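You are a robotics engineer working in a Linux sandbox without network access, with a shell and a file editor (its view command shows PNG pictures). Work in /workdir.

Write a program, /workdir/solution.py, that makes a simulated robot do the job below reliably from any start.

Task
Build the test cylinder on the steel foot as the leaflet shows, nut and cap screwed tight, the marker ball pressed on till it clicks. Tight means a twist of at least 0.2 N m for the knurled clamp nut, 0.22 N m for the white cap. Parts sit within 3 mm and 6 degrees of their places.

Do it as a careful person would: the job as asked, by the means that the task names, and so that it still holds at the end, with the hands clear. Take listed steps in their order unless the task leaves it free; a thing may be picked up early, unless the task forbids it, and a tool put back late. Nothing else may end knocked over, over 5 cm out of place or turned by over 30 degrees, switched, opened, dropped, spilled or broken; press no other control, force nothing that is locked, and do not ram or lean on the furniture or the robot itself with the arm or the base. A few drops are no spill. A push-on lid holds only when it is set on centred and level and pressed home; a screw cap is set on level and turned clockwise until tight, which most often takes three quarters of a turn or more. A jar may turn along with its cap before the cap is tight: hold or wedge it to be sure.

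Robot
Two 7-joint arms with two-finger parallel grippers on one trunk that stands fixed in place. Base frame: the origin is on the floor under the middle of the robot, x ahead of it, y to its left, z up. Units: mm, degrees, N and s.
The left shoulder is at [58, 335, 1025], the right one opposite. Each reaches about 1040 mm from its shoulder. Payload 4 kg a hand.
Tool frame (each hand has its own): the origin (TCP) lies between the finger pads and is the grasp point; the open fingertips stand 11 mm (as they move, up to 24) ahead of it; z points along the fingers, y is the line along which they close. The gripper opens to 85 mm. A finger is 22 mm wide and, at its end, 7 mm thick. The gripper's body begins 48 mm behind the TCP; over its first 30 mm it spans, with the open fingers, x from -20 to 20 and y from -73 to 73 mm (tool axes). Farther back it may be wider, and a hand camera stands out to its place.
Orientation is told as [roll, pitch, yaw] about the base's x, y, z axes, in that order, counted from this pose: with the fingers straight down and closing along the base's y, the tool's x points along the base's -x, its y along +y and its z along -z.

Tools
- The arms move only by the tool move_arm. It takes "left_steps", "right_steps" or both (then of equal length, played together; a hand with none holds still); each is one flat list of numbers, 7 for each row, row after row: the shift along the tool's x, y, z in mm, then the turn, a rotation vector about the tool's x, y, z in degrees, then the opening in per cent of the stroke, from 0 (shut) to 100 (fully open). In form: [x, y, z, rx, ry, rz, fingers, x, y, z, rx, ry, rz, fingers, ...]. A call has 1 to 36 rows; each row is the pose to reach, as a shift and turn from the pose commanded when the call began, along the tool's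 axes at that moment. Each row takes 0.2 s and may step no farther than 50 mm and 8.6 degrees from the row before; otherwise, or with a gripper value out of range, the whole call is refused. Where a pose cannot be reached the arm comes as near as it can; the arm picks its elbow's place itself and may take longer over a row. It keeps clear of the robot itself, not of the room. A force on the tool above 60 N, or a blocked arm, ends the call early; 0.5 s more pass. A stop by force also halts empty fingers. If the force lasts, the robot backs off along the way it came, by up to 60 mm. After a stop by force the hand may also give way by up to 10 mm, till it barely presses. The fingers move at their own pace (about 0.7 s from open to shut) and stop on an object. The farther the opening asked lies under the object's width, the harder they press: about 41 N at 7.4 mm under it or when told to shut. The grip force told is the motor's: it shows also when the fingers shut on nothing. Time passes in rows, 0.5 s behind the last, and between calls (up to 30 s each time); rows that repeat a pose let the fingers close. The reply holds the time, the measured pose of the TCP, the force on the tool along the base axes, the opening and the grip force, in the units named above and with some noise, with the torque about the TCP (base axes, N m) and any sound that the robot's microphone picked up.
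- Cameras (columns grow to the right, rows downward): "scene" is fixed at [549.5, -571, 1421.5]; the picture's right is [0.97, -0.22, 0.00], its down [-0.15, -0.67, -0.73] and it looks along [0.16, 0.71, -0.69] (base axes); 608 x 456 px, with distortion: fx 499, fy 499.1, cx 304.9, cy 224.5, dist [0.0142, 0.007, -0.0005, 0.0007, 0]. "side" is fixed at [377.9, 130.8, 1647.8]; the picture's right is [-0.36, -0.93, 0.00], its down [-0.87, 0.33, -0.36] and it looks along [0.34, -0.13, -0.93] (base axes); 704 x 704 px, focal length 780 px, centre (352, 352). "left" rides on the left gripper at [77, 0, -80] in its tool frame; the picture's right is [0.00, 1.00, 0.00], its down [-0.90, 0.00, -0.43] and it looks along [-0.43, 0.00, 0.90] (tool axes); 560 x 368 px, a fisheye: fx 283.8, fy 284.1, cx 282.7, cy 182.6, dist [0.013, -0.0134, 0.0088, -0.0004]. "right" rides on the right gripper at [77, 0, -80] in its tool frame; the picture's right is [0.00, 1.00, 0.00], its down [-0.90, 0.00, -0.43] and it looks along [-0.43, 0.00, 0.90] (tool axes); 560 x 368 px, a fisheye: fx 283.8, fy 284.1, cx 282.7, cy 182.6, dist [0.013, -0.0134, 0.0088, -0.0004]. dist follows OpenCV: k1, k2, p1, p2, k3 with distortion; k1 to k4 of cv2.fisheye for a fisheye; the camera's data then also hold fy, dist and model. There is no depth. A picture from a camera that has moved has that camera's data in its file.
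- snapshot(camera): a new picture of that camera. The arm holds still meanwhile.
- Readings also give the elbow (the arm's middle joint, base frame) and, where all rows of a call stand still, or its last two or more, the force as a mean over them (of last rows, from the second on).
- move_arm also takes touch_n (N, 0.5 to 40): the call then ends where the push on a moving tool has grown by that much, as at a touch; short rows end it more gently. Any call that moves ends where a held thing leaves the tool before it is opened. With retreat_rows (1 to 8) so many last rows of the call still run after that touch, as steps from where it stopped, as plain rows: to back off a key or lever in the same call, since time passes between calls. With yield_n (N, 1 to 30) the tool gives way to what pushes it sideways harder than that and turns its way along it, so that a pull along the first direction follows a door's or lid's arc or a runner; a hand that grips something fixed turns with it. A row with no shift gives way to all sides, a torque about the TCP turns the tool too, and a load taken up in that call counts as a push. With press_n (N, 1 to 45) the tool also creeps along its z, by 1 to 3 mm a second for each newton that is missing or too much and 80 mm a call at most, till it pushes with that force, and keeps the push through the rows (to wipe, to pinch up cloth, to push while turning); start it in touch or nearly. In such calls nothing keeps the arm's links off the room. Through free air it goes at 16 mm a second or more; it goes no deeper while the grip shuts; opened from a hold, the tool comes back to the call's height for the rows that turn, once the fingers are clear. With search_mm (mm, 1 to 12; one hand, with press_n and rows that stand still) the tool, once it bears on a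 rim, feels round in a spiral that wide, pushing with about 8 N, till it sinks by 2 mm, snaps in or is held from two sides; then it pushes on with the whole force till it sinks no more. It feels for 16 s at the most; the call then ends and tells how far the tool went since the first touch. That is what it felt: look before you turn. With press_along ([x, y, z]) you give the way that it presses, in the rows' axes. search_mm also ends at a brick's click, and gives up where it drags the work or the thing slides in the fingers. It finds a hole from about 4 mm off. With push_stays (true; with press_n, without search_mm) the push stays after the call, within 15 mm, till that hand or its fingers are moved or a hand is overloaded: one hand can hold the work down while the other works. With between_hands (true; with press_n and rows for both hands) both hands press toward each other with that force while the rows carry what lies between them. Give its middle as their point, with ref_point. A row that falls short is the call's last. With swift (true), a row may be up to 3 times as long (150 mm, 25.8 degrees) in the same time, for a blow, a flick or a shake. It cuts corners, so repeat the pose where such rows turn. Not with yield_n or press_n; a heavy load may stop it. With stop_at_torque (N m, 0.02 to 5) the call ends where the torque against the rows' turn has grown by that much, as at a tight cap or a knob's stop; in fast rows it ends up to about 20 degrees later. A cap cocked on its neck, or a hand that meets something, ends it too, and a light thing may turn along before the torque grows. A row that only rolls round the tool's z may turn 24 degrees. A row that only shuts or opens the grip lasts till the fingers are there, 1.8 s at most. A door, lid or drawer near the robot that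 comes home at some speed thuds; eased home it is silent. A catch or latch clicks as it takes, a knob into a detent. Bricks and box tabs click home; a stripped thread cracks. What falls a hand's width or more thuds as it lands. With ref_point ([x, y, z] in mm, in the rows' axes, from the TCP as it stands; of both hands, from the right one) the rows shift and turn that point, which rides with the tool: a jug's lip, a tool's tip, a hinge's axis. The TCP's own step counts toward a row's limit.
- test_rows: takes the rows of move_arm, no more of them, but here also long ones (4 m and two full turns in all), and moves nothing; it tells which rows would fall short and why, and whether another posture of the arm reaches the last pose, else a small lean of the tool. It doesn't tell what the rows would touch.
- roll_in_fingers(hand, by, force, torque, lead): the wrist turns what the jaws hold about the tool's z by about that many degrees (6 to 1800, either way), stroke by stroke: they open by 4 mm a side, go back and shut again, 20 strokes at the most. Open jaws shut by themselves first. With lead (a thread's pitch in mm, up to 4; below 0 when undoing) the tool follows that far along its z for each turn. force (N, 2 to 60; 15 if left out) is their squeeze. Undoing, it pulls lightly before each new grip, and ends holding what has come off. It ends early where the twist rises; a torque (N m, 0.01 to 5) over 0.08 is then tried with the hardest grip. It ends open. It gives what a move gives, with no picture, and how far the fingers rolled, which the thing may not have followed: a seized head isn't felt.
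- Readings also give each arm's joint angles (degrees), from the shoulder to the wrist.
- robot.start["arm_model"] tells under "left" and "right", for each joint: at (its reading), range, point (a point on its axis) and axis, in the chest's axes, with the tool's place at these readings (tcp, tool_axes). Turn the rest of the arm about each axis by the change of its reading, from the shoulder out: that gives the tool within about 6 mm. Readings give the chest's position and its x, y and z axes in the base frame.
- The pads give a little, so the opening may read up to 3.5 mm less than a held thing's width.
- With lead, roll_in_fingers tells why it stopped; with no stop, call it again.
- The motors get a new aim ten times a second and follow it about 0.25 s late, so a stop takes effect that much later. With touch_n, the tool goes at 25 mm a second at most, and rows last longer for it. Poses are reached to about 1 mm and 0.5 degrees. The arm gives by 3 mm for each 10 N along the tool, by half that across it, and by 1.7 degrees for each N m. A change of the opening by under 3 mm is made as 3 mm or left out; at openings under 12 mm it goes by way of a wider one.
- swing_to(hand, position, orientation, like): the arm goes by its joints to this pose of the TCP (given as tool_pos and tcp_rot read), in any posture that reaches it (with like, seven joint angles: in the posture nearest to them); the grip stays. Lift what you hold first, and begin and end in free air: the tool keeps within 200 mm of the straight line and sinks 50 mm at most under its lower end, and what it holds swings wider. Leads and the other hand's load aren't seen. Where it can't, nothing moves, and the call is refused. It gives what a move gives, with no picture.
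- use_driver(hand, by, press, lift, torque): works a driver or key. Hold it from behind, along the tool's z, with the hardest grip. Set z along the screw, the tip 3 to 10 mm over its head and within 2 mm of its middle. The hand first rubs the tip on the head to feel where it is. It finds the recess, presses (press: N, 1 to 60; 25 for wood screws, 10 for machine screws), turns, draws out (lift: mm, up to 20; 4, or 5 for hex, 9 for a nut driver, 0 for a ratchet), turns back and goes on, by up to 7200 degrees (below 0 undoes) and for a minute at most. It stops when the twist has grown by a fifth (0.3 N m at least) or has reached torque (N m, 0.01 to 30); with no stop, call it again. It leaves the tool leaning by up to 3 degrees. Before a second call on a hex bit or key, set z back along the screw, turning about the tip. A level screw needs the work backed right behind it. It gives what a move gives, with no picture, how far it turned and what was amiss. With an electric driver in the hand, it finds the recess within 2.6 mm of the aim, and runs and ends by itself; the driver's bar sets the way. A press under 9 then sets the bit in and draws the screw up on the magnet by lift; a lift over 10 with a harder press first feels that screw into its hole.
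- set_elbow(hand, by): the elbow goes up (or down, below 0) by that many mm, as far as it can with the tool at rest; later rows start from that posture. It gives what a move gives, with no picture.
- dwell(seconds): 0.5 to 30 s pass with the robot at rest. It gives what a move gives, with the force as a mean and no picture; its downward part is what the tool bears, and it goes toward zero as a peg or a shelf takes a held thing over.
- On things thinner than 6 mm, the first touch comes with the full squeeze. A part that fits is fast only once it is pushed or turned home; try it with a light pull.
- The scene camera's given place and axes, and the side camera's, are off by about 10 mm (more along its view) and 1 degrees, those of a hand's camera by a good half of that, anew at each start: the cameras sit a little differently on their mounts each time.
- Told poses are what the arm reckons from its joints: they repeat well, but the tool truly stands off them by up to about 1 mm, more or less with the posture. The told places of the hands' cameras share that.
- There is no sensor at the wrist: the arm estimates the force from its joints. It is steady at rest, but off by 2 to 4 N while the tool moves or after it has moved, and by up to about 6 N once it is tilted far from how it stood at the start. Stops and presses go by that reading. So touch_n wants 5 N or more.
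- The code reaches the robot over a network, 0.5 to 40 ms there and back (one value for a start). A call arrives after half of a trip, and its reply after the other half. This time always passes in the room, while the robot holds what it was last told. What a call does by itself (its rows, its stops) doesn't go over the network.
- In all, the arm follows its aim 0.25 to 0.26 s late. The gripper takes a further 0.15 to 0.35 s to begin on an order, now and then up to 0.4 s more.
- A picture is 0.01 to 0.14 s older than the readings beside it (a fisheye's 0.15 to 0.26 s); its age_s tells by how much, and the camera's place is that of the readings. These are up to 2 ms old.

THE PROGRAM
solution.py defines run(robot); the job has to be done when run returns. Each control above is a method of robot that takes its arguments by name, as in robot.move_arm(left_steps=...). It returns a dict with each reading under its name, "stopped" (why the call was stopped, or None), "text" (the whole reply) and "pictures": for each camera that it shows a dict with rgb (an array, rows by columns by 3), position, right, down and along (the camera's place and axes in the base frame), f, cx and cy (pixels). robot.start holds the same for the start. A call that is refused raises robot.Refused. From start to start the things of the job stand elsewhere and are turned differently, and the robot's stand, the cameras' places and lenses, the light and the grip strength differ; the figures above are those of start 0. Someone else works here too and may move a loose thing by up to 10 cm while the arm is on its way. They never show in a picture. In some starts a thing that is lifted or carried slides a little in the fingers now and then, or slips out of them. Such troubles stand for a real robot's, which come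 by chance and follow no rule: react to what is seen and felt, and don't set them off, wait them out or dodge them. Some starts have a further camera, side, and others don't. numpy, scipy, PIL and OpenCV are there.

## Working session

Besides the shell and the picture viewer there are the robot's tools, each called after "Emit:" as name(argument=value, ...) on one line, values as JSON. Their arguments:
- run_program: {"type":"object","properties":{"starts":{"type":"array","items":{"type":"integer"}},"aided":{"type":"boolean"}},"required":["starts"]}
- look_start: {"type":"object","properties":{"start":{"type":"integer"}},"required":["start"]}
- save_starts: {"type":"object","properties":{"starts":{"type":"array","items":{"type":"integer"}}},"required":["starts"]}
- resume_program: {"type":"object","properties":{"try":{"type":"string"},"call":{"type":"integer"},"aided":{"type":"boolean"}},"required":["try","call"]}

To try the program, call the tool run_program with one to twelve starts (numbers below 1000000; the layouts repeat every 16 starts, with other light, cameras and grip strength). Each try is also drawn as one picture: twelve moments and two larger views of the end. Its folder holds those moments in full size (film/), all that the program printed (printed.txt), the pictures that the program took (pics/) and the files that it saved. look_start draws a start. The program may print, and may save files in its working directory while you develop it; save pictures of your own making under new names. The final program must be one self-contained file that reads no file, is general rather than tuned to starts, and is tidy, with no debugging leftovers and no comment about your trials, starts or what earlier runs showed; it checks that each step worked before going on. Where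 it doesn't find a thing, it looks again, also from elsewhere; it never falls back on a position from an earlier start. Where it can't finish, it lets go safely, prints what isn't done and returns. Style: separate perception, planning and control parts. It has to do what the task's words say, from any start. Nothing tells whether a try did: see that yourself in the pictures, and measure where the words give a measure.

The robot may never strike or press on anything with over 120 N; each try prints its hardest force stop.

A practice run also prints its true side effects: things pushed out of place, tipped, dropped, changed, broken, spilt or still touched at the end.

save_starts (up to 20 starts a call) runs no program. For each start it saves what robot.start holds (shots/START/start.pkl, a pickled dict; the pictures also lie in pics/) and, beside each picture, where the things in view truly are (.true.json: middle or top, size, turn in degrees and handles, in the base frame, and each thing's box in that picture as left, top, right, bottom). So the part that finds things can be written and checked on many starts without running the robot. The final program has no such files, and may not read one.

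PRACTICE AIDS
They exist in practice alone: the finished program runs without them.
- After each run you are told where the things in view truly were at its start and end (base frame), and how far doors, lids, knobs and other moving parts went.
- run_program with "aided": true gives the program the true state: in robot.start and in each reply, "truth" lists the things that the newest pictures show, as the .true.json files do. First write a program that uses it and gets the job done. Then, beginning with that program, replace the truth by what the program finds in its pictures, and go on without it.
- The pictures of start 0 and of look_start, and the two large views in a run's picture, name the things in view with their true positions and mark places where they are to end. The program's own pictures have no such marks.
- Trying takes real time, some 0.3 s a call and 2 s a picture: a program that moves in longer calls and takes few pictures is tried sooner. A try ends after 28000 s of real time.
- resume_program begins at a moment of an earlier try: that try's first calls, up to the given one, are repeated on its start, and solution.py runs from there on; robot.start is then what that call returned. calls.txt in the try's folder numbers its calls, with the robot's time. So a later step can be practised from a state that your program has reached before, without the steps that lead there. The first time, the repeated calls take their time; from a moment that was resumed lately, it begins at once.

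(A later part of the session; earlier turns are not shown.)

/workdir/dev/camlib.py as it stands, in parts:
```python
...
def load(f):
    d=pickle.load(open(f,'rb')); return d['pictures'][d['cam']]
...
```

View /tmp/a.png

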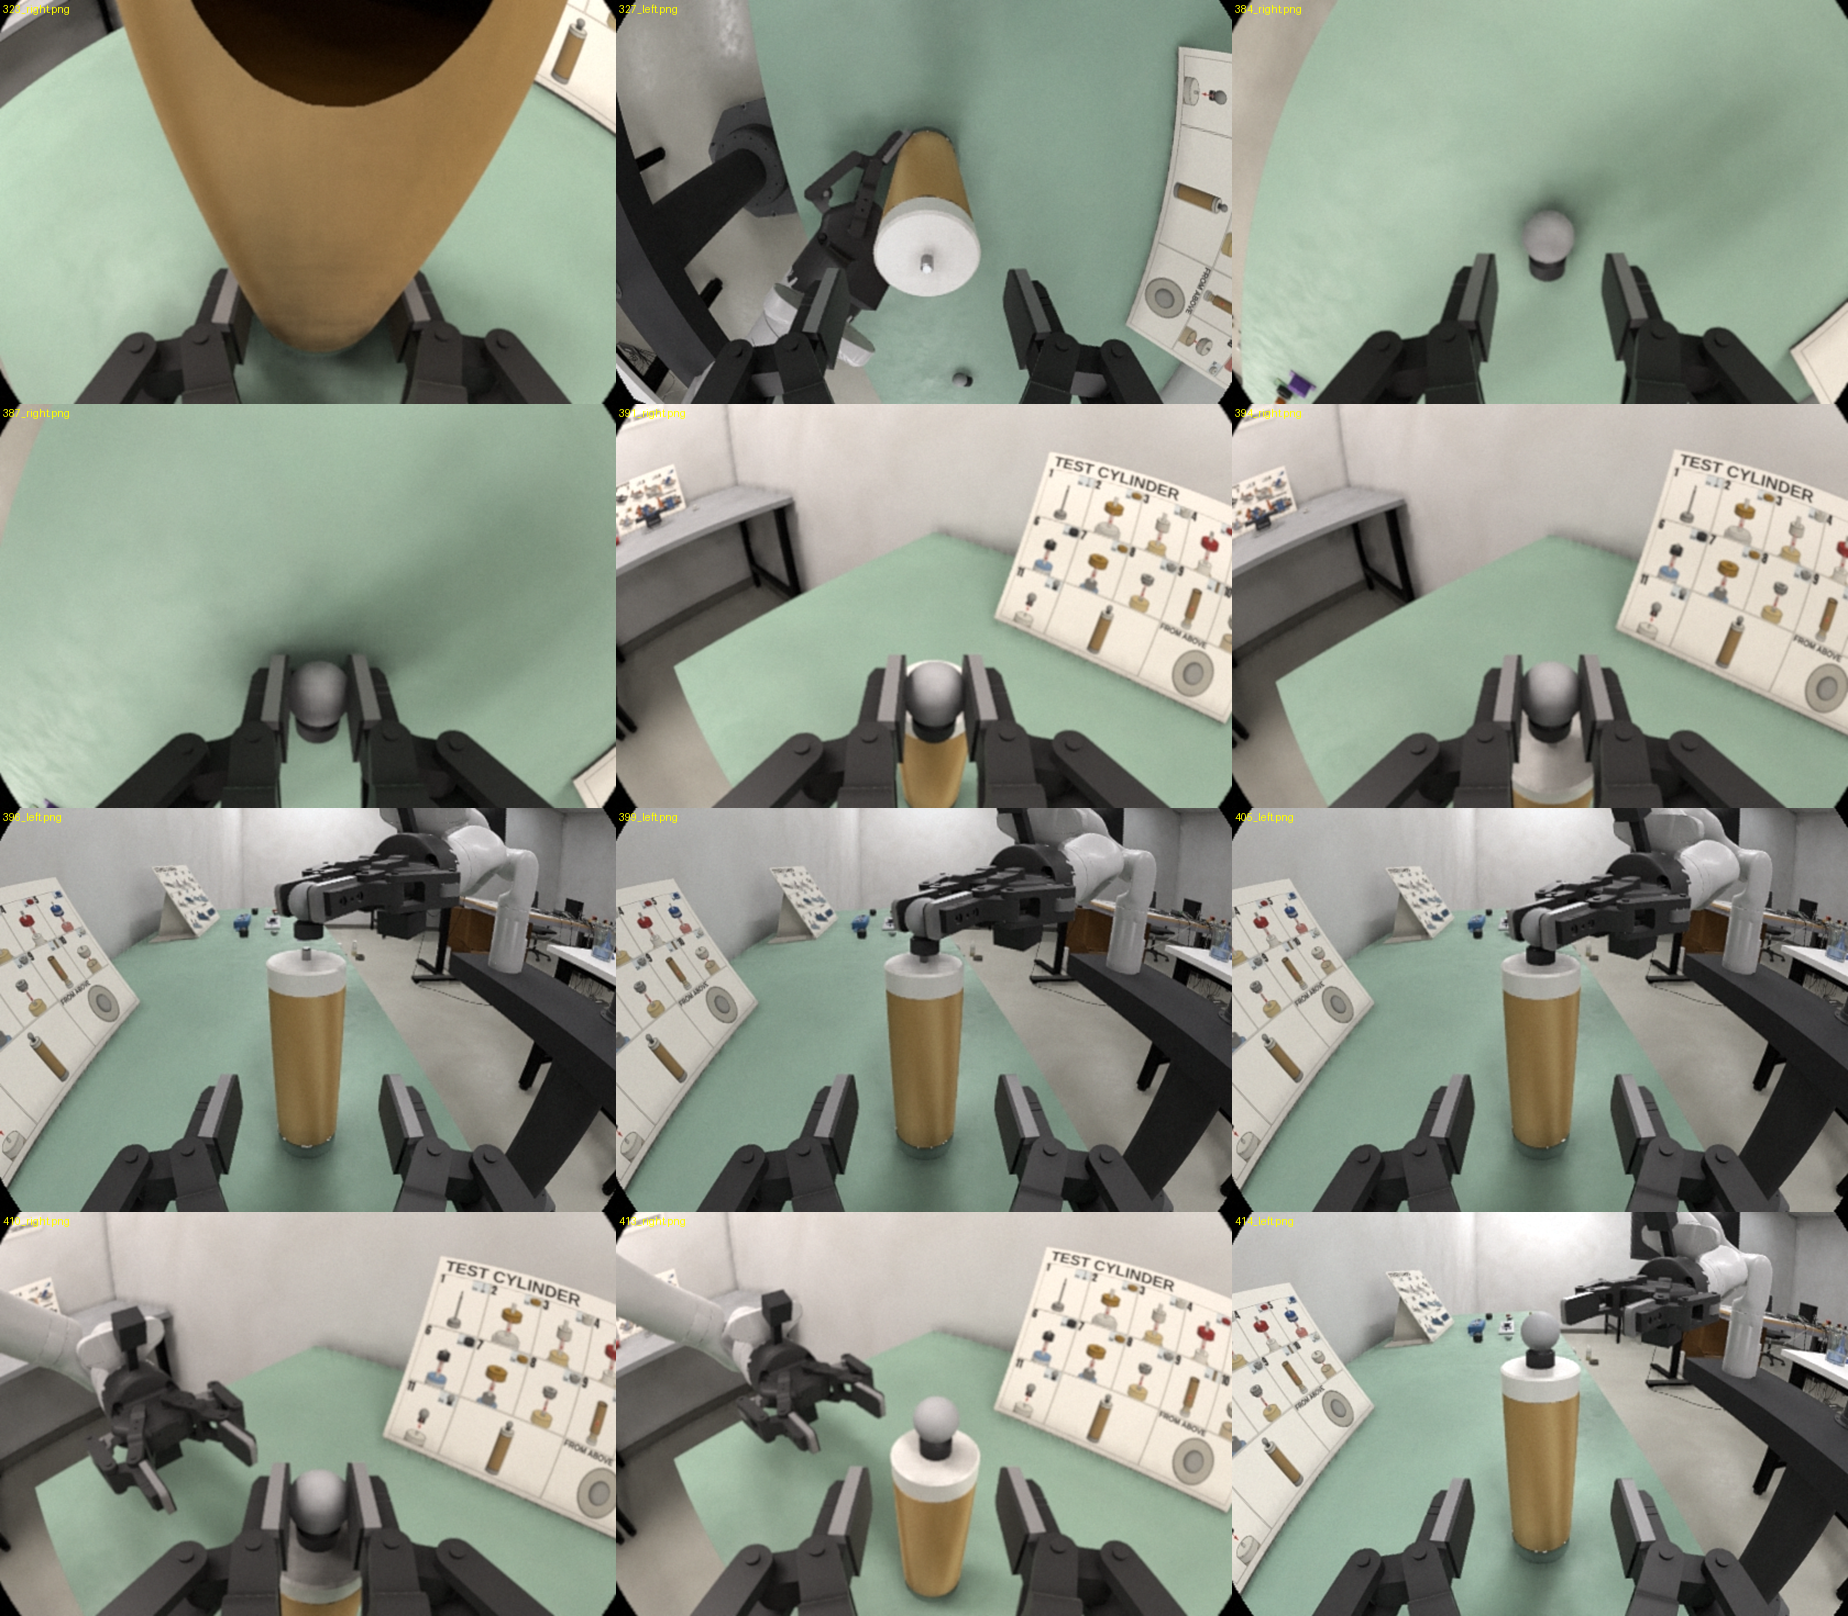

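```bash
cd /workdir; ls; ls dev runs; cat dev/xlib.py; cat dev/xplan.py; cat dev/xtr.py; cat dev/camlib.py
```

```text
dev
pics
runs
shots
solution.py
start0
dev:
camlib.py
e1.py
e2.py
e3.py
e4.py
e5.py
e6.py
mont.py
xlib.py
xplan.py
xtr.py

runs:
002_start0
003_start0
004_start0
005_start0
006_start0
007_start0
import numpy as np, time, pickle
from scipy.spatial.transform import Rotation as Ro
np.set_printoptions(precision=2,suppress=True,linewidth=200)
R0=np.diag([-1.,1,-1])
def rot(rpy): return Ro.from_euler('xyz',rpy,degrees=True).as_matrix()@R0
def rpy(R): return Ro.from_matrix(R@R0).as_euler('xyz',degrees=True)
def lean(head,tilt):
    h=np.array([np.cos(np.radians(head)),np.sin(np.radians(head)),0]);u=np.array([0,0,1.])
    c,s=np.cos(np.radians(tilt)),np.sin(np.radians(tilt))
    x=c*h+s*u; z=s*h-c*u
    return np.column_stack([x,np.cross(z,x),z])
class X:
    def __init__(s,robot):
        s.r=robot; s.last=robot.start; s.g={h:min(100,robot.start[h+'_width']/.85) for h in ('left','right')}; s.n=0; s.log=[]
    def pose(s,h): return np.array(s.last[h+'_tool_pos']),rot(s.last[h+'_tcp_rot'])
    def call(s,name,show=False,**k):
        t=time.time(); r=getattr(s.r,name)(**k)
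        if 'left_tool_pos' in r: s.last=r
        if show: print(name,round(time.time()-t,2),'pics',list(r.get('pictures',{})),r['text'])
        elif r.get('stopped'): print(name,'STOPPED',r['stopped'])
        return r
    def rows(s,h,p,R,g,v=45,w=8,hold=0):
        p0,Ra=s.pose(h); d=Ra.T@(np.array(p,float)-p0); rv=np.degrees(Ro.from_matrix(Ra.T@R).as_rotvec())
        n=max(1,int(np.ceil(max(np.linalg.norm(d)/v,np.linalg.norm(rv)/w))))
        return [[*(d*f),*(rv*f),g] for f in list(np.arange(1,n+1)/n)+[1]*hold]
    def go(s,h,p=None,R=None,g=None,v=45,w=8,hold=0,show=False,**k):
        if g is not None: s.g[h]=g
        p0,Ra=s.pose(h)
        p=p0 if p is None else p; R=Ra if R is None else R
        while True:
            rows=s.rows(h,p,R,s.g[h],v,w,hold)
            r=s.call('move_arm',show=show,**{h+'_steps':[float(a) for b in rows[:36] for a in b]},**k)
            if len(rows)<=36 or r.get('stopped'): return r
    def rel(s,h,d,**k): return s.go(h,s.pose(h)[0]+np.array(d),**k)
    def grip(s,h,g,show=False):
        s.g[h]=g; return s.call('move_arm',show=show,**{h+'_steps':[0,0,0,0,0,0,g]})
    def st(s,h,tag=''):
        r=s.last; print(tag,h,'t',r['time_s'],'p',r[h+'_tool_pos'],'rot',r[h+'_tcp_rot'],'F',r[h+'_force'],'T',r[h+'_torque'],'w',r[h+'_width'],'gf',r[h+'_gripper_force'],'q',r[h+'_joint angles'],r.get('stopped'))
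    def snap(s,cam,tag='',show=False):
        r=s.call('snapshot',show=show,camera=cam); s.n+=1
        d={k:v for k,v in r.items()}; d['tag']=tag; d['cam']=cam
        pickle.dump(d,open(f'v{s.n:03d}.pkl','wb'))
        return r
def truth(r,name,i=0):
    T=[t for t in r['truth'] if t['name']==name]
    return T[i]
def tipz(w): return 24.2-57.15*(1-np.sqrt(1-((w/2-6)/57.15)**2))
def boxpts(x,y,z,step=8):
    ax=[np.linspace(a,b,max(2,int(np.ceil(abs(b-a)/step))+1)) for a,b in (x,y,z)]
    G=np.stack(np.meshgrid(*ax,indexing='ij'),-1)
    m=np.ones(G.shape[:3],bool); m[1:-1,1:-1,1:-1]=False
    return G[m]
def handpts(w):
    t=tipz(w); y=w/2; P=[]
    for s in (1,-1):
        P+=[boxpts((-11,11),(s*y,s*(y+8)),(t-20,t)),boxpts((-13,13),(s*y,s*(y+16)),(t-40,t-20)),boxpts((-20,20),(s*y,s*(y+32)),(-85,t-40),10)]
    P+=[boxpts((-57,-30),(-22,22),(-112,-74),10),boxpts((66,97),(-11,11),(-105,-75),12),boxpts((35,74),(-46,46),(-157,-130),15)]
    a=np.radians(np.arange(0,360,20))
    for z in np.arange(-90,-360,-15):
        r=38 if z>-240 else 48
        P.append(np.c_[r*np.cos(a),r*np.sin(a),a*0+z])
    return np.vstack(P)
def clear(P,obs):
    o=np.array(obs); dr=np.linalg.norm(P[:,None,:2]-o[None,:,:2],axis=2)-o[:,2]; dz=P[:,2,None]-o[:,3]
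    return np.where((dr>0)&(dz>0),np.hypot(dr,dz),np.maximum(dr,dz)).min()
SH={'left':np.array([58,335,1025.]),'right':np.array([58,-335,1025.])}
def obstacles(things,skip):
    O=[]
    for t in things:
        if t is skip: continue
        c=t['centre']
        if t['name']=='steel foot': O+=[(c[0],c[1],26,767),(c[0],c[1],20,895)]
        else: O.append((c[0],c[1],t['size'][0]/2+(8 if 'ball' in t['name'] else 0),t['foot_top_z'][1]))
    return O
def corner_pose(xy,z,head,tilt,w):
    R=lean(head,tilt); return np.array([xy[0],xy[1],z])-R@np.array([-11,0,tipz(w)]),R
def best(hand,xy,z,tilt,w,wopen,obs):
    out=[]; d=np.array(xy[:2])-SH[hand][:2]; a0=np.degrees(np.arctan2(d[1],d[0]))
    for da in range(-60,61,5):
        p,R=corner_pose(xy,z,a0+da,tilt,w); r=np.linalg.norm(p-309.5*R[:,2]-SH[hand])
        if not 300<r<715: continue
        c=clear(handpts(wopen)@R.T+p,obs)
        out.append((min(c,20)-abs(da)*.1,a0+da,c))
    return max(out) if out else None
def tr(x,names,cam='scene'):
    r=x.snap(cam)
    for t in r['truth']:
        if t['name'] in names: print('   TRUTH',t['name'],t['centre'],'tilt',t['tilt'],'yaw',t['yaw'],t['foot_top_z'])
    return r['truth']
def fine(x,h,p,R):
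    x.go(h,p,R); x.go(h,p,R)
def roll(x,h,ang,step,g,lead=0,hold=0,**k):
    n=int(np.ceil(abs(ang)/step)); x.g[h]=g
    rows=[[0,0,lead*ang*f/360,0,0,ang*f,g] for f in list(np.arange(1,n+1)/n)+[1]*hold]
    return x.call('move_arm',**{h+'_steps':[float(a) for b in rows for a in b]},**k)
def extra(r): return [l for l in r['text'].split('\n') if not l.startswith(('left_','right_','chest','time_s'))]
def tz(x): return (x.last['left_torque'][2],x.last['right_torque'][2],x.last['left_tcp_rot'][2],x.last['left_joint angles'][6])
import numpy as np, cv2, pickle, json
from scipy.spatial.transform import Rotation as Ro
from xlib import rot,lean
def Rc(p): return np.column_stack([p['right'],p['down'],p['along']])
def proj(p,P,R=None,C=None):
    R=Rc(p) if R is None else R; C=np.array(p['position']) if C is None else C
    q=(np.asarray(P,float)-C)@R
    if p.get('model')=='fisheye':
        r=np.hypot(q[...,0],q[...,1]); th=np.arctan2(r,q[...,2]); k=p['dist']; t2=th*th
        d=th*(1+t2*(k[0]+t2*(k[1]+t2*(k[2]+t2*k[3]))))/np.maximum(r,1e-9)
        return np.stack([p['f']*q[...,0]*d+p['cx'],p['fy']*q[...,1]*d+p['cy']],-1)
    x,y=q[...,0]/q[...,2],q[...,1]/q[...,2]
    if 'dist' in p:
        k=p['dist'];r2=x*x+y*y;f=1+r2*(k[0]+r2*(k[1]+r2*k[4]))
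        x,y=x*f+2*k[2]*x*y+k[3]*(r2+2*x*x),y*f+k[2]*(r2+2*y*y)+2*k[3]*x*y
    return np.stack([p['f']*x+p['cx'],p.get('fy',p['f'])*y+p['cy']],-1)
def rect(p,o,u,v,ur,vr,s,grid=10,R=None,C=None):
    U,V=np.meshgrid(np.arange(ur[0],ur[1],1/s),np.arange(vr[1],vr[0],-1/s))
    uv=proj(p,np.array(o)+U[...,None]*np.array(u)+V[...,None]*np.array(v),R,C).astype(np.float32)
    im=cv2.remap(p['rgb'],uv[...,0],uv[...,1],cv2.INTER_CUBIC).copy()
    if grid:
        ov=im.copy()
        for a in range(int(np.ceil(ur[0]/grid))*grid,int(ur[1]),grid):
            x=int(round((a-ur[0])*s)); cv2.line(ov,(x,0),(x,im.shape[0]),(255,0,255),1); cv2.putText(im,str(a),(x+2,12),0,.35,(255,255,0))
        for b in range(int(np.ceil(vr[0]/grid))*grid,int(vr[1]),grid):
            y=int(round((vr[1]-b)*s)); cv2.line(ov,(0,y),(im.shape[1],y),(255,0,255),1); cv2.putText(im,str(b),(2,y-2),0,.35,(255,255,0))
        im=(im*.7+ov*.3).astype(np.uint8)
    return im
def save(f,im): cv2.imwrite(f,im[...,::-1])
def load(f):
    d=pickle.load(open(f,'rb')); return d['pictures'][d['cam']]
def loadpng(f):
    p=json.load(open(f[:-4]+'.json')); p['rgb']=cv2.imread(f)[...,::-1].copy(); return p
```

```bash
cd /workdir; for i in 2 3 4 5 6; do echo "#### e$i"; cat dev/e$i.py; done
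```

```text
#### e2
def tr(x,names,cam='scene'):
    r=x.snap(cam)
    for t in r['truth']:
        if t['name'] in names: print('   TRUTH',t['name'],t['centre'],'tilt',t['tilt'],'yaw',t['yaw'],t['foot_top_z'])
    return r['truth']
def fine(x,h,p,R):
    x.go(h,p,R); x.go(h,p,R)
def run(robot):
    x=X(robot); T=robot.start['truth']; print([t['name'] for t in T])
    seen={}
    for t in T: seen[(t['name'],tuple(t['centre']))]=t
    T=list(seen.values())
    get=lambda n,i=0:[t for t in T if t['name']==n][i]
    x.go('right',[450,-450,1050],lean(100,0)); x.go('right',[450,-450,1050],lean(20,30))
    x.go('left',[480,350,1050],lean(-100,0)); x.go('left',[550,300,1000],lean(-20,45))
    foot=get('steel foot'); F=foot['centre']; top=765; h='left'
    for name in ['brass weight','white spacer','red damper','blue logger','black spacer','brass weight','knurled clamp nut']:
        t=get(name); w=t['size'][0]; H=t['size'][2]
        b=best(h,t['centre'],742,45,w,w+16,obstacles(T,t)); print('=====',name,b)
        p,R=corner_pose(t['centre'],742,b[1],45,w)
        x.go(h,[p[0],p[1],950],R,g=(w+16)/.85); fine(x,h,p+[0,0,35],R); x.snap(h,'pre')
        x.go(h,p,R,v=8,touch_n=8); x.st(h,'down')
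        x.grip(h,0); x.st(h,'shut'); x.snap(h,'shut')
        p,R=x.pose(h); off=R.T@(np.array([*t['centre'][:2],740])-p); tl=R.T@[0,0,1]
        x.go(h,[p[0],p[1],950]); x.st(h,'up'); T.remove(t)
        R=lean(-18,45); q=np.array([F[0],F[1],900])-R@off
        x.go(h,[q[0],q[1],950],R); fine(x,h,q,R); x.st(h,'over'); x.snap(h,'over')
        x.go(h,q+[0,0,top-900-6],R,v=5,touch_n=7); x.st(h,'placed'); print('   bottom z',(x.pose(h)[0]+x.pose(h)[1]@off)); x.snap(h,'placed')
        x.grip(h,(w+16)/.85); x.st(h,'open')
        p,R=x.pose(h); x.go(h,p-R[:,2]*50); x.go(h,[*x.pose(h)[0][:2],950])
        x.snap(h,'after')
        Tn=tr(x,[name,'steel foot']); F=[t for t in Tn if t['name']=='steel foot'][0]['centre']; top+=H
#### e3
def run(robot):
    x=X(robot); h='right'
    x.go(h,[600,-300,950],lean(10,45)); x.st(h)
    p0,R=x.pose(h); c=np.zeros(3)
    def step(d,n=1,hold=0,**k):
        nonlocal c
        d=np.array(d,float); c=c+d
        rows=[[*(R.T@d*f),0,0,0,100] for f in list(np.arange(1,n+1)/n)+[1]*hold]
        r=x.call('move_arm',right_steps=[float(a) for b in rows for a in b],**k)
        print('step',d,n,hold,'err',x.pose(h)[0]-p0-c,'rot',np.degrees(Ro.from_matrix(x.pose(h)[1]@R.T).as_rotvec()),'F',r['right_force'],'T',r['right_torque'],r['time_s'])
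    for i in range(3): step([0,0,0])
    step([0,0,0],1,10)
    for i in range(5): step([0.3,0,0])
    for i in range(5): step([-0.3,0,0])
    for i in range(3): step([0,1,0])
    for i in range(3): step([0,-1,0])
    for i in range(4): step([0,0,-5],2)
    for i in range(2): step([0,0,20],2)
    for i in range(4): step([0,0,-5],2,touch_n=8)
    step([0,0,0],1,5)
    step([30,0,0],2); step([0,0,-5],2);step([0,0,-5],2); step([-30,0,0],2); step([0,0,-5],2);step([0,0,-5],2);
    x.go(h,[450,-450,1050],lean(20,30))
    h='left'
    R=lean(-18,0); x.go(h,[649,149,970],R,g=50); fine(x,h,[649,149,920],R); x.snap(h)
    x.go(h,[649,149,878+23.8],R,v=5,touch_n=8); x.st(h); x.snap(h)
    for i in range(4):
        r=x.call('roll_in_fingers',show=True,hand=h,by=720,lead=1.25,torque=0.3)
        x.st(h); tr(x,['steel foot','knurled clamp nut','brass weight']); x.snap(h)
#### e4
def roll(x,h,ang,step,g,lead=0,hold=0,**k):
    n=int(np.ceil(abs(ang)/step)); x.g[h]=g
    rows=[[0,0,lead*ang*f/360,0,0,ang*f,g] for f in list(np.arange(1,n+1)/n)+[1]*hold]
    return x.call('move_arm',**{h+'_steps':[float(a) for b in rows for a in b]},**k)
def run(robot):
    x=X(robot); h='right'; F=[649,149]; t0=time.time()
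    p,R=corner_pose(F,743,39,62,52)
    x.go(h,[520,-150,950],lean(39,50)); x.go('left',[649,149,1020],lean(-18,0),g=45)
    back=np.array([-np.cos(np.radians(39)),-np.sin(np.radians(39)),0])
    x.go(h,p+back*70+[0,0,100],R,g=80); x.go(h,p+back*70+[0,0,20],R); x.go(h,p+[0,0,20],R,v=15); x.st(h); x.snap(h)
    x.go(h,p,R,v=5,touch_n=8); x.st(h); x.grip(h,0); x.st(h,'hold'); x.snap(h)
    T=tr(x,['steel foot']); F=[t for t in T if t['name']=='steel foot'][0]['centre']
    h='left'
    roll(x,h,-165,24,45); x.st(h); R=x.pose(h)[1]
    x.go(h,[F[0],F[1],920],R); x.snap(h)
    x.go(h,[F[0],F[1],878+23.8],R,v=5,touch_n=8); x.st(h)
    for i in range(8):
        x.grip(h,26); x.st(h,'shut')
        r=roll(x,h,310,24 if i<6 else 9,26,1.25,stop_at_torque=0.2); x.st(h,'turned'); print(time.time()-t0)
        if r['stopped']: 
            tr(x,['steel foot','knurled clamp nut'])
            if i>=5: break
        x.grip(h,40); q=x.last['left_joint angles'][6]; roll(x,h,-150-q,24,40); x.st(h,'back')
    print(r['text'])
    x.snap(h); x.snap('right')
    x.grip(h,40); x.st(h,'open'); roll(x,h,-90,24,40); x.st(h,'back'); x.grip(h,0); x.st(h,'hard')
    for i in range(8):
        r=roll(x,h,2,2,0,hold=2); print(x.last['left_tcp_rot'],x.last['left_torque'],x.last['right_torque'],x.last['right_tcp_rot'],[l for l in r['text'].split('\n') if 'sound' in l or 'hear' in l])
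    tr(x,['steel foot','knurled clamp nut'])
    for i in range(8):
        r=roll(x,h,5,5,0,hold=2); print(x.last['left_tcp_rot'],x.last['left_torque'],x.last['right_torque'],x.last['right_tcp_rot'],[l for l in r['text'].split('\n') if 'sound' in l or 'hear' in l])
    tr(x,['steel foot','knurled clamp nut']); print(r['text'],list(r))
    x.grip(h,40); x.st(h,'open'); x.st('right')
#### e5
def run(robot):
    x=X(robot); h='left'; x.g['right']=0; t0=time.time()
    x.grip(h,40); roll(x,h,60,24,40); print('free',tz(x)); x.grip(h,0); print('shut',tz(x))
    for i in range(3):
        r=roll(x,h,24,8,0); print('turn',tz(x),extra(r)); tr(x,['steel foot','knurled clamp nut'])
    x.grip(h,40); print('open',tz(x))
    r=x.call('roll_in_fingers',hand=h,by=120,lead=1.25,torque=0.3,force=40); print(extra(r),r['stopped'],tz(x),r['time_s']); tr(x,['steel foot','knurled clamp nut'])
    x.g[h]=60; x.rel(h,[0,0,120]); 
    x.grip('right',85); p,R=x.pose('right'); x.go('right',p-R[:,2]*90); x.st('right')
    x.go('right',[560,50,790],lean(45,80)); x.st('right'); x.snap('right','side')
    x.go('right',[520,0,950],lean(45,80)); x.st('right')
    T=tr(x,['steel foot','wooden sleeve','white cap']); F=[t for t in T if t['name']=='steel foot'][0]['centre']
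    # sleeve
    x.go(h,[700,200,1000],lean(-18,45),g=85); x.st(h)
    p,R=corner_pose([885,80],848,-18,45,52)
    x.go(h,p+[0,0,50],R); x.snap(h,'pre'); x.go(h,p,R,v=8,touch_n=8); x.grip(h,0); x.st(h,'shut'); x.snap(h)
    p,R=x.pose(h); off=R.T@(np.array([885,80,740])-p)
    x.go(h,p+[0,0,170],R); x.st(h,'up'); R=lean(-18,45); q=np.array([F[0],F[1],900])-R@off
    x.go(h,q+[0,0,10],R); x.go(h,q,R,v=5); x.st(h,'over'); x.snap(h); x.snap('right')
    x.go(h,q+[0,0,-125],R,v=5,touch_n=7); x.st(h,'low'); x.snap(h)
    x.rel(h,[0,0,-25],v=3,touch_n=7); x.st(h,'placed'); print('   bottom',x.pose(h)[0]+x.pose(h)[1]@off); x.snap(h)
    x.grip(h,85); p,R=x.pose(h); x.go(h,p+[0,0,60]); x.snap(h); tr(x,['steel foot','wooden sleeve'])
    # cap
    p,R=corner_pose([681,273],748,-10,45,52)
    x.go(h,[p[0],p[1],960],R); x.go(h,p+[0,0,35],R); x.snap(h); x.go(h,p,R,v=8,touch_n=8); x.grip(h,0); x.st(h,'shut'); x.snap(h)
    p,R=x.pose(h); off=R.T@(np.array([681,273,740])-p)
    x.go(h,[p[0],p[1],1000],R); x.go(h,[640,150,1020],R); x.st(h,'shown'); print(x.pose(h)[0]+x.pose(h)[1]@off)
    x.go('right',[625,60,955],lean(75,105)); x.st('right'); x.snap('right','capside')
    x.go('right',[625,40,915],lean(75,120)); x.st('right'); x.snap('right','capunder')
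    x.go('right',[560,0,880],lean(55,90)); x.st('right')
    R=lean(-18,45); q=np.array([F[0],F[1],905])-R@off
    x.go(h,q+[0,0,10],R); x.go(h,q,R,v=5); x.snap(h); x.snap('right')
    x.rel(h,[0,0,-30],v=3,touch_n=7); x.st(h,'placed'); print('   bottom',x.pose(h)[0]+x.pose(h)[1]@off); x.snap(h); x.snap('right')
    x.grip(h,85); p,R=x.pose(h); x.go(h,p+[0,0,60]); x.snap(h); x.snap('right'); tr(x,['steel foot','wooden sleeve','white cap'])
    print(time.time()-t0)
#### e6
def run(robot):
    x=X(robot); t0=time.time(); F=[649,150]
    x.go('left',[649,150,1040],lean(-18,0),g=80); x.st('left')
    h='right'; x.go(h,[520,-100,1020],lean(39,60))
    r=x.call('swing_to',hand=h,position=[520,-100,1020],orientation=[float(a) for a in rpy(lean(39,60))],like=[10,40,-35,110,0,-40,35]); x.st(h,'swung'); print(extra(r))
    p,R=corner_pose(F,743,39,62,52)
    back=np.array([-np.cos(np.radians(39)),-np.sin(np.radians(39)),0])
    x.go(h,p+back*70+[0,0,100],R,g=80); x.go(h,p+back*70+[0,0,10],R); x.go(h,p+[0,0,3],R,v=15); x.st(h); x.snap(h)
    x.go(h,p,R,v=5,touch_n=8); x.st(h); x.grip(h,0); x.st(h,'hold'); x.snap(h)
    T=tr(x,['steel foot']); F=[t for t in T if t['name']=='steel foot'][0]['centre']
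    h='left'; roll(x,h,-100,24,80); x.st(h); R=x.pose(h)[1]
    x.go(h,[F[0],F[1],950],R); x.snap(h)
    x.go(h,[F[0],F[1],899+20.6],R,v=5,touch_n=8); x.st(h)
    done=False
    for i in range(7):
        x.grip(h,58); x.st(h,'shut')
        r=roll(x,h,240,24,58,0.8); print('turned',tz(x),extra(r),time.time()-t0); x.st(h)
        tr(x,['steel foot','white cap','wooden sleeve'])
        a=x.last['left_torque'][2]; x.grip(h,72); b=x.last['left_torque'][2]; print('twist',a-b)
        roll(x,h,-240,24,72); x.st(h,'back')
        if a-b>0.15: break
    x.grip(h,0); print('shut',tz(x))
    for i in range(5):
        r=roll(x,h,15,5,0); print('turn',tz(x),extra(r)); tr(x,['steel foot','white cap'])
    x.grip(h,72); print('open',tz(x))
    x.rel(h,[0,0,100]); x.go(h,[500,400,1050],lean(-20,30))
    h='right'; x.grip(h,85); p,R=x.pose(h); x.go(h,p+back*70+[0,0,10],R); x.go(h,p+back*90+[0,0,200],R); x.st(h)
    T=tr(x,['steel foot','white cap']); F=[t for t in T if t['name']=='white cap'][0]['centre']
    B=np.array([651.6,-227.3,752.5])
    x.go(h,[620,-220,950],lean(60,0),g=50); x.go(h,[B[0],B[1],800],lean(133,0)); x.st(h); x.snap(h,'ball')
    x.go(h,[B[0],B[1],742+23.8],lean(133,0),v=8,touch_n=8); x.grip(h,0); x.st(h,'shut'); x.snap(h)
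    p,R=x.pose(h); off=R.T@(B-p)
    x.go(h,[B[0],B[1],950]); x.go(h,[600,-100,1000],lean(60,40)); R=lean(39,82); q=np.array([F[0],F[1],920+22.5+5])-R@off
    x.go(h,q+back*40+[0,0,10],R); x.st(h); x.snap(h); x.go(h,q+[0,0,5],R,v=15); x.go(h,q,R,v=5); x.st(h,'over'); x.snap(h)
    x.go('left',[655,260,880],lean(-95,90)); x.st('left'); x.snap('left'); tr(x,['marker ball','white cap'])
    print(time.time()-t0)
    for f in (6,10,15,20):
        r=x.rel(h,[0,0,-18],v=2,touch_n=f); x.st(h,'press'); print(x.pose(h)[0]+x.pose(h)[1]@off,extra(r)); x.snap('left'); tr(x,['marker ball','white cap'])
        if 'click' in r['text']: break
    x.snap(h); x.grip(h,60); p,R=x.pose(h); x.go(h,p+back*60+[0,0,20]); x.snap(h); x.snap('left'); tr(x,['marker ball','white cap','steel foot'])
```

View /workdir/start0/pics/000_scene.png

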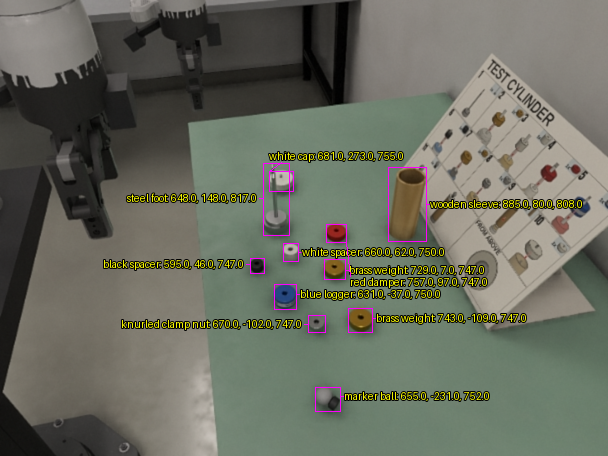

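```bash
cd /workdir; ls runs/003_start0/pics | head -80; cat shots/0/pics/*left*.json | head -c 5000; python3 - <<'E'
import pickle
for s in range(16):
    d=pickle.load(open(f'shots/{s}/start.pkl','rb'))
    print(s,d['left_tool_pos'],d['left_tcp_rot'],d['right_tool_pos'],d['right_tcp_rot'],d['left_joint angles'],d['chest position'], list(d['pictures']))
print(d.keys()); print(d['arm_model'])
E
```

```text
000_left.json
000_left.png
000_right.json
000_right.png
000_scene.json
000_scene.png
000_side.json
000_side.png
011_left.json
011_left.png
014_left.json
014_left.png
020_left.json
020_left.png
023_left.json
023_left.png
027_left.json
027_left.png
028_scene.json
028_scene.png
033_left.json
033_left.png
036_left.json
036_left.png
042_left.json
042_left.png
045_left.json
045_left.png
049_left.json
049_left.png
050_scene.json
050_scene.png
055_left.json
055_left.png
058_left.json
058_left.png
064_left.json
064_left.png
067_left.json
067_left.png
071_left.json
071_left.png
072_scene.json
072_scene.png
076_left.json
076_left.png
080_left.json
080_left.png
086_left.json
086_left.png
089_left.json
089_left.png
093_left.json
093_left.png
094_scene.json
094_scene.png
098_left.json
098_left.png
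102_left.json
102_left.png
108_left.json
108_left.png
110_left.json
110_left.png
115_left.json
115_left.png
116_scene.json
116_scene.png
120_left.json
120_left.png
124_left.json
124_left.png
130_left.json
130_left.png
132_left.json
132_left.png
137_left.json
137_left.png
138_scene.json
138_scene.png
{"position": [458.6, 248.6, 1074.5], "right": [0.0008, 1.0, 0.0003], "down": [0.9029, -0.0009, 0.4298], "along": [0.4298, -0.0002, -0.9029], "f": 283.8, "cx": 282.7, "cy": 182.6, "fy": 284.1, "dist": [0.013, -0.0134, 0.0088, -0.0004], "model": "fisheye", "age_s": 0.222}{"time_s": 0.0, "things": [{"name": "steel foot", "centre": [648.0, 148.0, 817.0], "size": [52.0, 52.0, 153.0], "yaw": 130.0, "tilt": 0, "foot_top_z": [740.0, 893.0], "box": [186, 190, 231, 269]}, {"name": "brass weight", "centre": [729.0, 7.0, 747.0], "size": [38.0, 38.0, 15.0], "yaw": -65.0, "tilt": 0, "foot_top_z": [740.0, 755.0], "box": [124, 236, 149, 262]}, {"name": "white spacer", "centre": [660.0, 62.0, 750.0], "size": [28.0, 28.0, 20.0], "yaw": 167.0, "tilt": 0, "foot_top_z": [740.0, 760.0], "box": [144, 204, 167, 227]}, {"name": "red damper", "centre": [757.0, 97.0, 747.0], "size": [38.0, 38.0, 14.0], "yaw": -140.0, "tilt": 0, "foot_top_z": [740.0, 754.0], "box": [190, 256, 202, 276]}, {"name": "blue logger", "centre": [631.0, -37.0, 750.0], "size": [38.0, 38.0, 20.0], "yaw": -18.0, "tilt": 0, "foot_top_z": [740.0, 760.0], "box": [84, 184, 110, 211]}, {"name": "black spacer", "centre": [595.0, 46.0, 747.0], "size": [24.0, 24.0, 15.0], "yaw": -153.0, "tilt": 0, "foot_top_z": [740.0, 755.0], "box": [128, 165, 147, 184]}, {"name": "brass weight", "centre": [743.0, -109.0, 747.0], "size": [38.0, 38.0, 15.0], "yaw": -175.0, "tilt": 0, "foot_top_z": [740.0, 755.0], "box": [75, 238, 98, 261]}, {"name": "wooden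 sleeve", "centre": [885.0, 80.0, 808.0], "size": [52.0, 52.0, 136.0], "yaw": -164.0, "tilt": 0, "foot_top_z": [740.0, 876.0], "box": [159, 299, 215, 382]}, {"name": "knurled clamp nut", "centre": [670.0, -102.0, 747.0], "size": [26.0, 26.0, 15.0], "yaw": -149.0, "tilt": 0, "foot_top_z": [740.0, 755.0], "box": [68, 209, 83, 225]}, {"name": "white cap", "centre": [681.0, 273.0, 755.0], "size": [52.0, 52.0, 30.0], "yaw": 77.0, "tilt": 0, "foot_top_z": [740.0, 770.0], "box": [281, 213, 318, 250]}, {"name": "marker ball", "centre": [655.0, -231.0, 752.0], "size": [25.0, 25.0, 35.0], "yaw": -47.0, "tilt": 82, "foot_top_z": [737.0, 767.0], "box": [21, 198, 34, 216]}]}0 [535.2, 248.0, 994.5] [0.0, 0.0, 0.0] [435.5, -148.7, 1099.0] [0.0, 0.0, -0.2] [-25.7, 41.7, -67.4, 81.0, 38.3, 82.2, 138.7] [0.1, 0.1, 1024.8] ['scene', 'right', 'left', 'side']
1 [450.9, 304.1, 1091.5] [0.0, -0.1, 0.1] [450.2, -94.6, 1063.3] [0.0, 0.0, -0.1] [-45.9, 39.3, -95.5, 84.4, 39.6, 97.7, 135.2] [0.1, -0.0, 1025.0] ['scene', 'right', 'left', 'side']
2 [491.4, 348.0, 1097.1] [0.0, 0.0, 0.0] [451.9, -83.7, 1066.5] [0.0, 0.0, 0.0] [39.6, 24.0, 66.1, 79.3, -21.9, 90.4, -155.7] [0.1, 0.1, 1024.8] ['scene', 'right', 'left', 'side']
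3 [486.8, 241.2, 1028.3] [0.0, -0.1, 0.0] [441.9, -127.6, 1086.9] [0.0, 0.0, -0.1] [-8.8, 21.1, -29.3, 86.7, 10.5, 74.9, 158.5] [0.1, -0.1, 1024.7] ['scene', 'right', 'left', 'side']
4 [512.8, 179.7, 1016.5] [0.0, 0.0, -0.1] [490.6, -234.8, 1038.9] [0.0, -0.1, -0.1] [-10.3, 32.1, -48.7, 79.5, 24.0, 79.0, 141.6] [0.1, -0.0, 1024.8] ['scene', 'right', 'left', 'side']
5 [423.6, 178.5, 1090.5] [0.0, 0.0, -0.1] [479.5, -255.9, 1043.8] [0.0, -0.1, -0.1] [-1.0, 13.4, -30.3, 84.8, 6.7, 83.6, 150.7] [-0.0, 0.1, 1024.9] ['scene', 'right', 'left', 'side']
6 [457.6, 294.1, 1080.5] [0.0, -0.1, 0.0] [502.5, -207.4, 1003.6] [0.1, -0.1, -0.1] [-41.8, 26.5, -72.7, 85.0, 25.3, 86.8, 149.5] [-0.0, -0.3, 1024.9] ['scene', 'right', 'left', 'side']
7 [509.5, 187.7, 995.0] [0.0, 0.1, -0.1] [498.8, -215.4, 1022.8] [0.0, -0.1, 0.0] [-7.2, 29.8, -39.5, 83.6, 19.2, 73.6, 146.0] [0.1, -0.0, 1024.8] ['scene', 'right', 'left', 'side']
8 [440.7, 130.2, 1075.9] [-0.1, 0.0, -0.1] [464.0, -283.2, 1042.3] [0.0, 0.0, -0.1] [-1.7, 21.5, -43.3, 80.5, 14.6, 83.7, 138.9] [0.1, 0.1, 1024.8] ['scene', 'right', 'left', 'side']
9 [520.6, 271.7, 994.2] [0.0, 0.0, 0.0] [438.5, -139.0, 1092.3] [0.0, 0.0, -0.1] [-32.1, 43.3, -74.7, 84.7, 41.7, 83.5, 136.9] [-0.1, -0.0, 1024.7] ['scene', 'right', 'left', 'side']
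10 [430.9, 160.5, 1099.4] [0.0, 0.0, 0.0] [437.0, -143.6, 1052.9] [0.1, -0.1, -0.2] [0.1, 15.8, -33.1, 80.9, 8.6, 85.9, 147.2] [0.0, -0.1, 1024.8] ['scene', 'right', 'left', 'side']
11 [451.3, 89.2, 1075.4] [-0.1, 0.0, 0.0] [452.0, -301.7, 1043.9] [0.0, 0.0, -0.1] [17.3, 22.0, -21.8, 75.3, 8.0, 84.1, 141.5] [-0.1, -0.0, 1024.7] ['scene', 'right', 'left', 'side']
12 [457.8, 293.3, 1023.1] [0.0, 0.0, 0.1] [447.6, -105.4, 1035.7] [0.0, 0.0, 0.0] [-41.6, 30.1, -72.6, 93.2, 29.3, 78.6, 145.1] [-0.0, -0.2, 1024.7] ['scene', 'right', 'left', 'side']
13 [469.0, 353.7, 1046.3] [-0.1, -0.1, 0.0] [533.3, -104.3, 1003.9] [0.0, 0.0, 0.0] [44.2, 23.4, 69.6, 91.3, -22.3, 80.8, -152.5] [-0.2, -0.1, 1024.8] ['scene', 'right', 'left', 'side']
14 [430.3, 456.0, 1075.8] [0.0, 0.0, -0.1] [374.9, -27.6, 1081.3] [0.0, -0.1, 0.0] [2.6, 11.3, 27.0, 89.2, -5.2, 80.7, -155.2] [0.1, 0.2, 1024.9] ['scene', 'right', 'left', 'side']
15 [432.1, 329.7, 1073.0] [0.1, 0.0, -0.1] [476.3, -558.3, 1087.7] [-0.1, 0.0, 0.0] [-54.2, 33.6, -90.8, 90.5, 33.7, 90.1, 143.3] [-0.0, 0.1, 1024.8] ['scene', 'right', 'left', 'side']
dict_keys(['stopped', 'text', 'time_s', 'left_tool_pos', 'left_tcp_rot', 'left_force', 'left_torque', 'left_width', 'left_gripper_force', 'left_joint angles', 'left_elbow', 'right_tool_pos', 'right_tcp_rot', 'right_force', 'right_torque', 'right_width', 'right_gripper_force', 'right_joint angles', 'right_elbow', 'chest position', 'chest axes', 'pictures', 'arm_model'])
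{'left': {'at': [-54.24, 33.65, -90.83, 90.49, 33.72, 90.12, 143.32], 'range': [[-175.0, 175.0], [-126.0, 126.0], [-175.0, 175.0], [2.0, 145.0], [-175.0, 175.0], [-117.0, 117.0], [-175.0, 175.0]], 'point': [[60.0, 330.0, -128.4], [55.6, 333.1, 0.0], [118.6, 431.5, 175.1], [183.5, 521.8, 353.8], [347.4, 392.9, 357.5], [432.2, 329.4, 357.6], [432.1, 329.6, 190.2]], 'axis': [[0.0, 0.0, -1.0], [-0.8114, 0.5844, 0.0], [0.3238, 0.4496, 0.8325], [0.4982, 0.667, -0.554], [0.8015, -0.598, 0.0009], [0.5979, 0.8015, 0.0014], [-0.0001, 0.0018, -1.0]], 'slides': [False, False, False, False, False, False, False], 'tcp': [432.1, 329.8, 48.1], 'tool_axes': [[-1.0, 0.0007, 0.0001], [0.0007, 1.0, 0.0018], [-0.0001, 0.0018, -1.0]]}, 'right': {'at': [-3.38, 25.26, 42.3, 71.64, -16.64, 89.14, -136.92], 'range': [[-175.0, 175.0], [-126.0, 126.0], [-175.0, 175.0], [2.0, 145.0], [-175.0, 175.0], [-117.0, 117.0], [-175.0, 175.0]], 'point': [[60.0, -330.0, -128.4], [59.7, -335.4, 0.0], [148.9, -347.0, 190.3], [242.7, -347.8, 378.7], [399.1, -485.7, 373.8], [476.5, -557.9, 372.3], [476.6, -558.0, 204.8]], 'axis': [[0.0, 0.0, 1.0], [0.0589, 0.9983, 0.0], [-0.426, 0.0251, -0.9044], [0.6512, 0.7025, -0.2872], [-0.7303, 0.683, 0.0146], [0.683, 0.7304, -0.0009], [0.0003, 0.001, 1.0]], 'slides': [False, False, False, False, False, False, False], 'tcp': [476.6, -558.1, 62.8], 'tool_axes': [[-1.0, 0.0001, 0.0003], [0.0001, 1.0, -0.001], [-0.0003, -0.001, -1.0]]}}
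```

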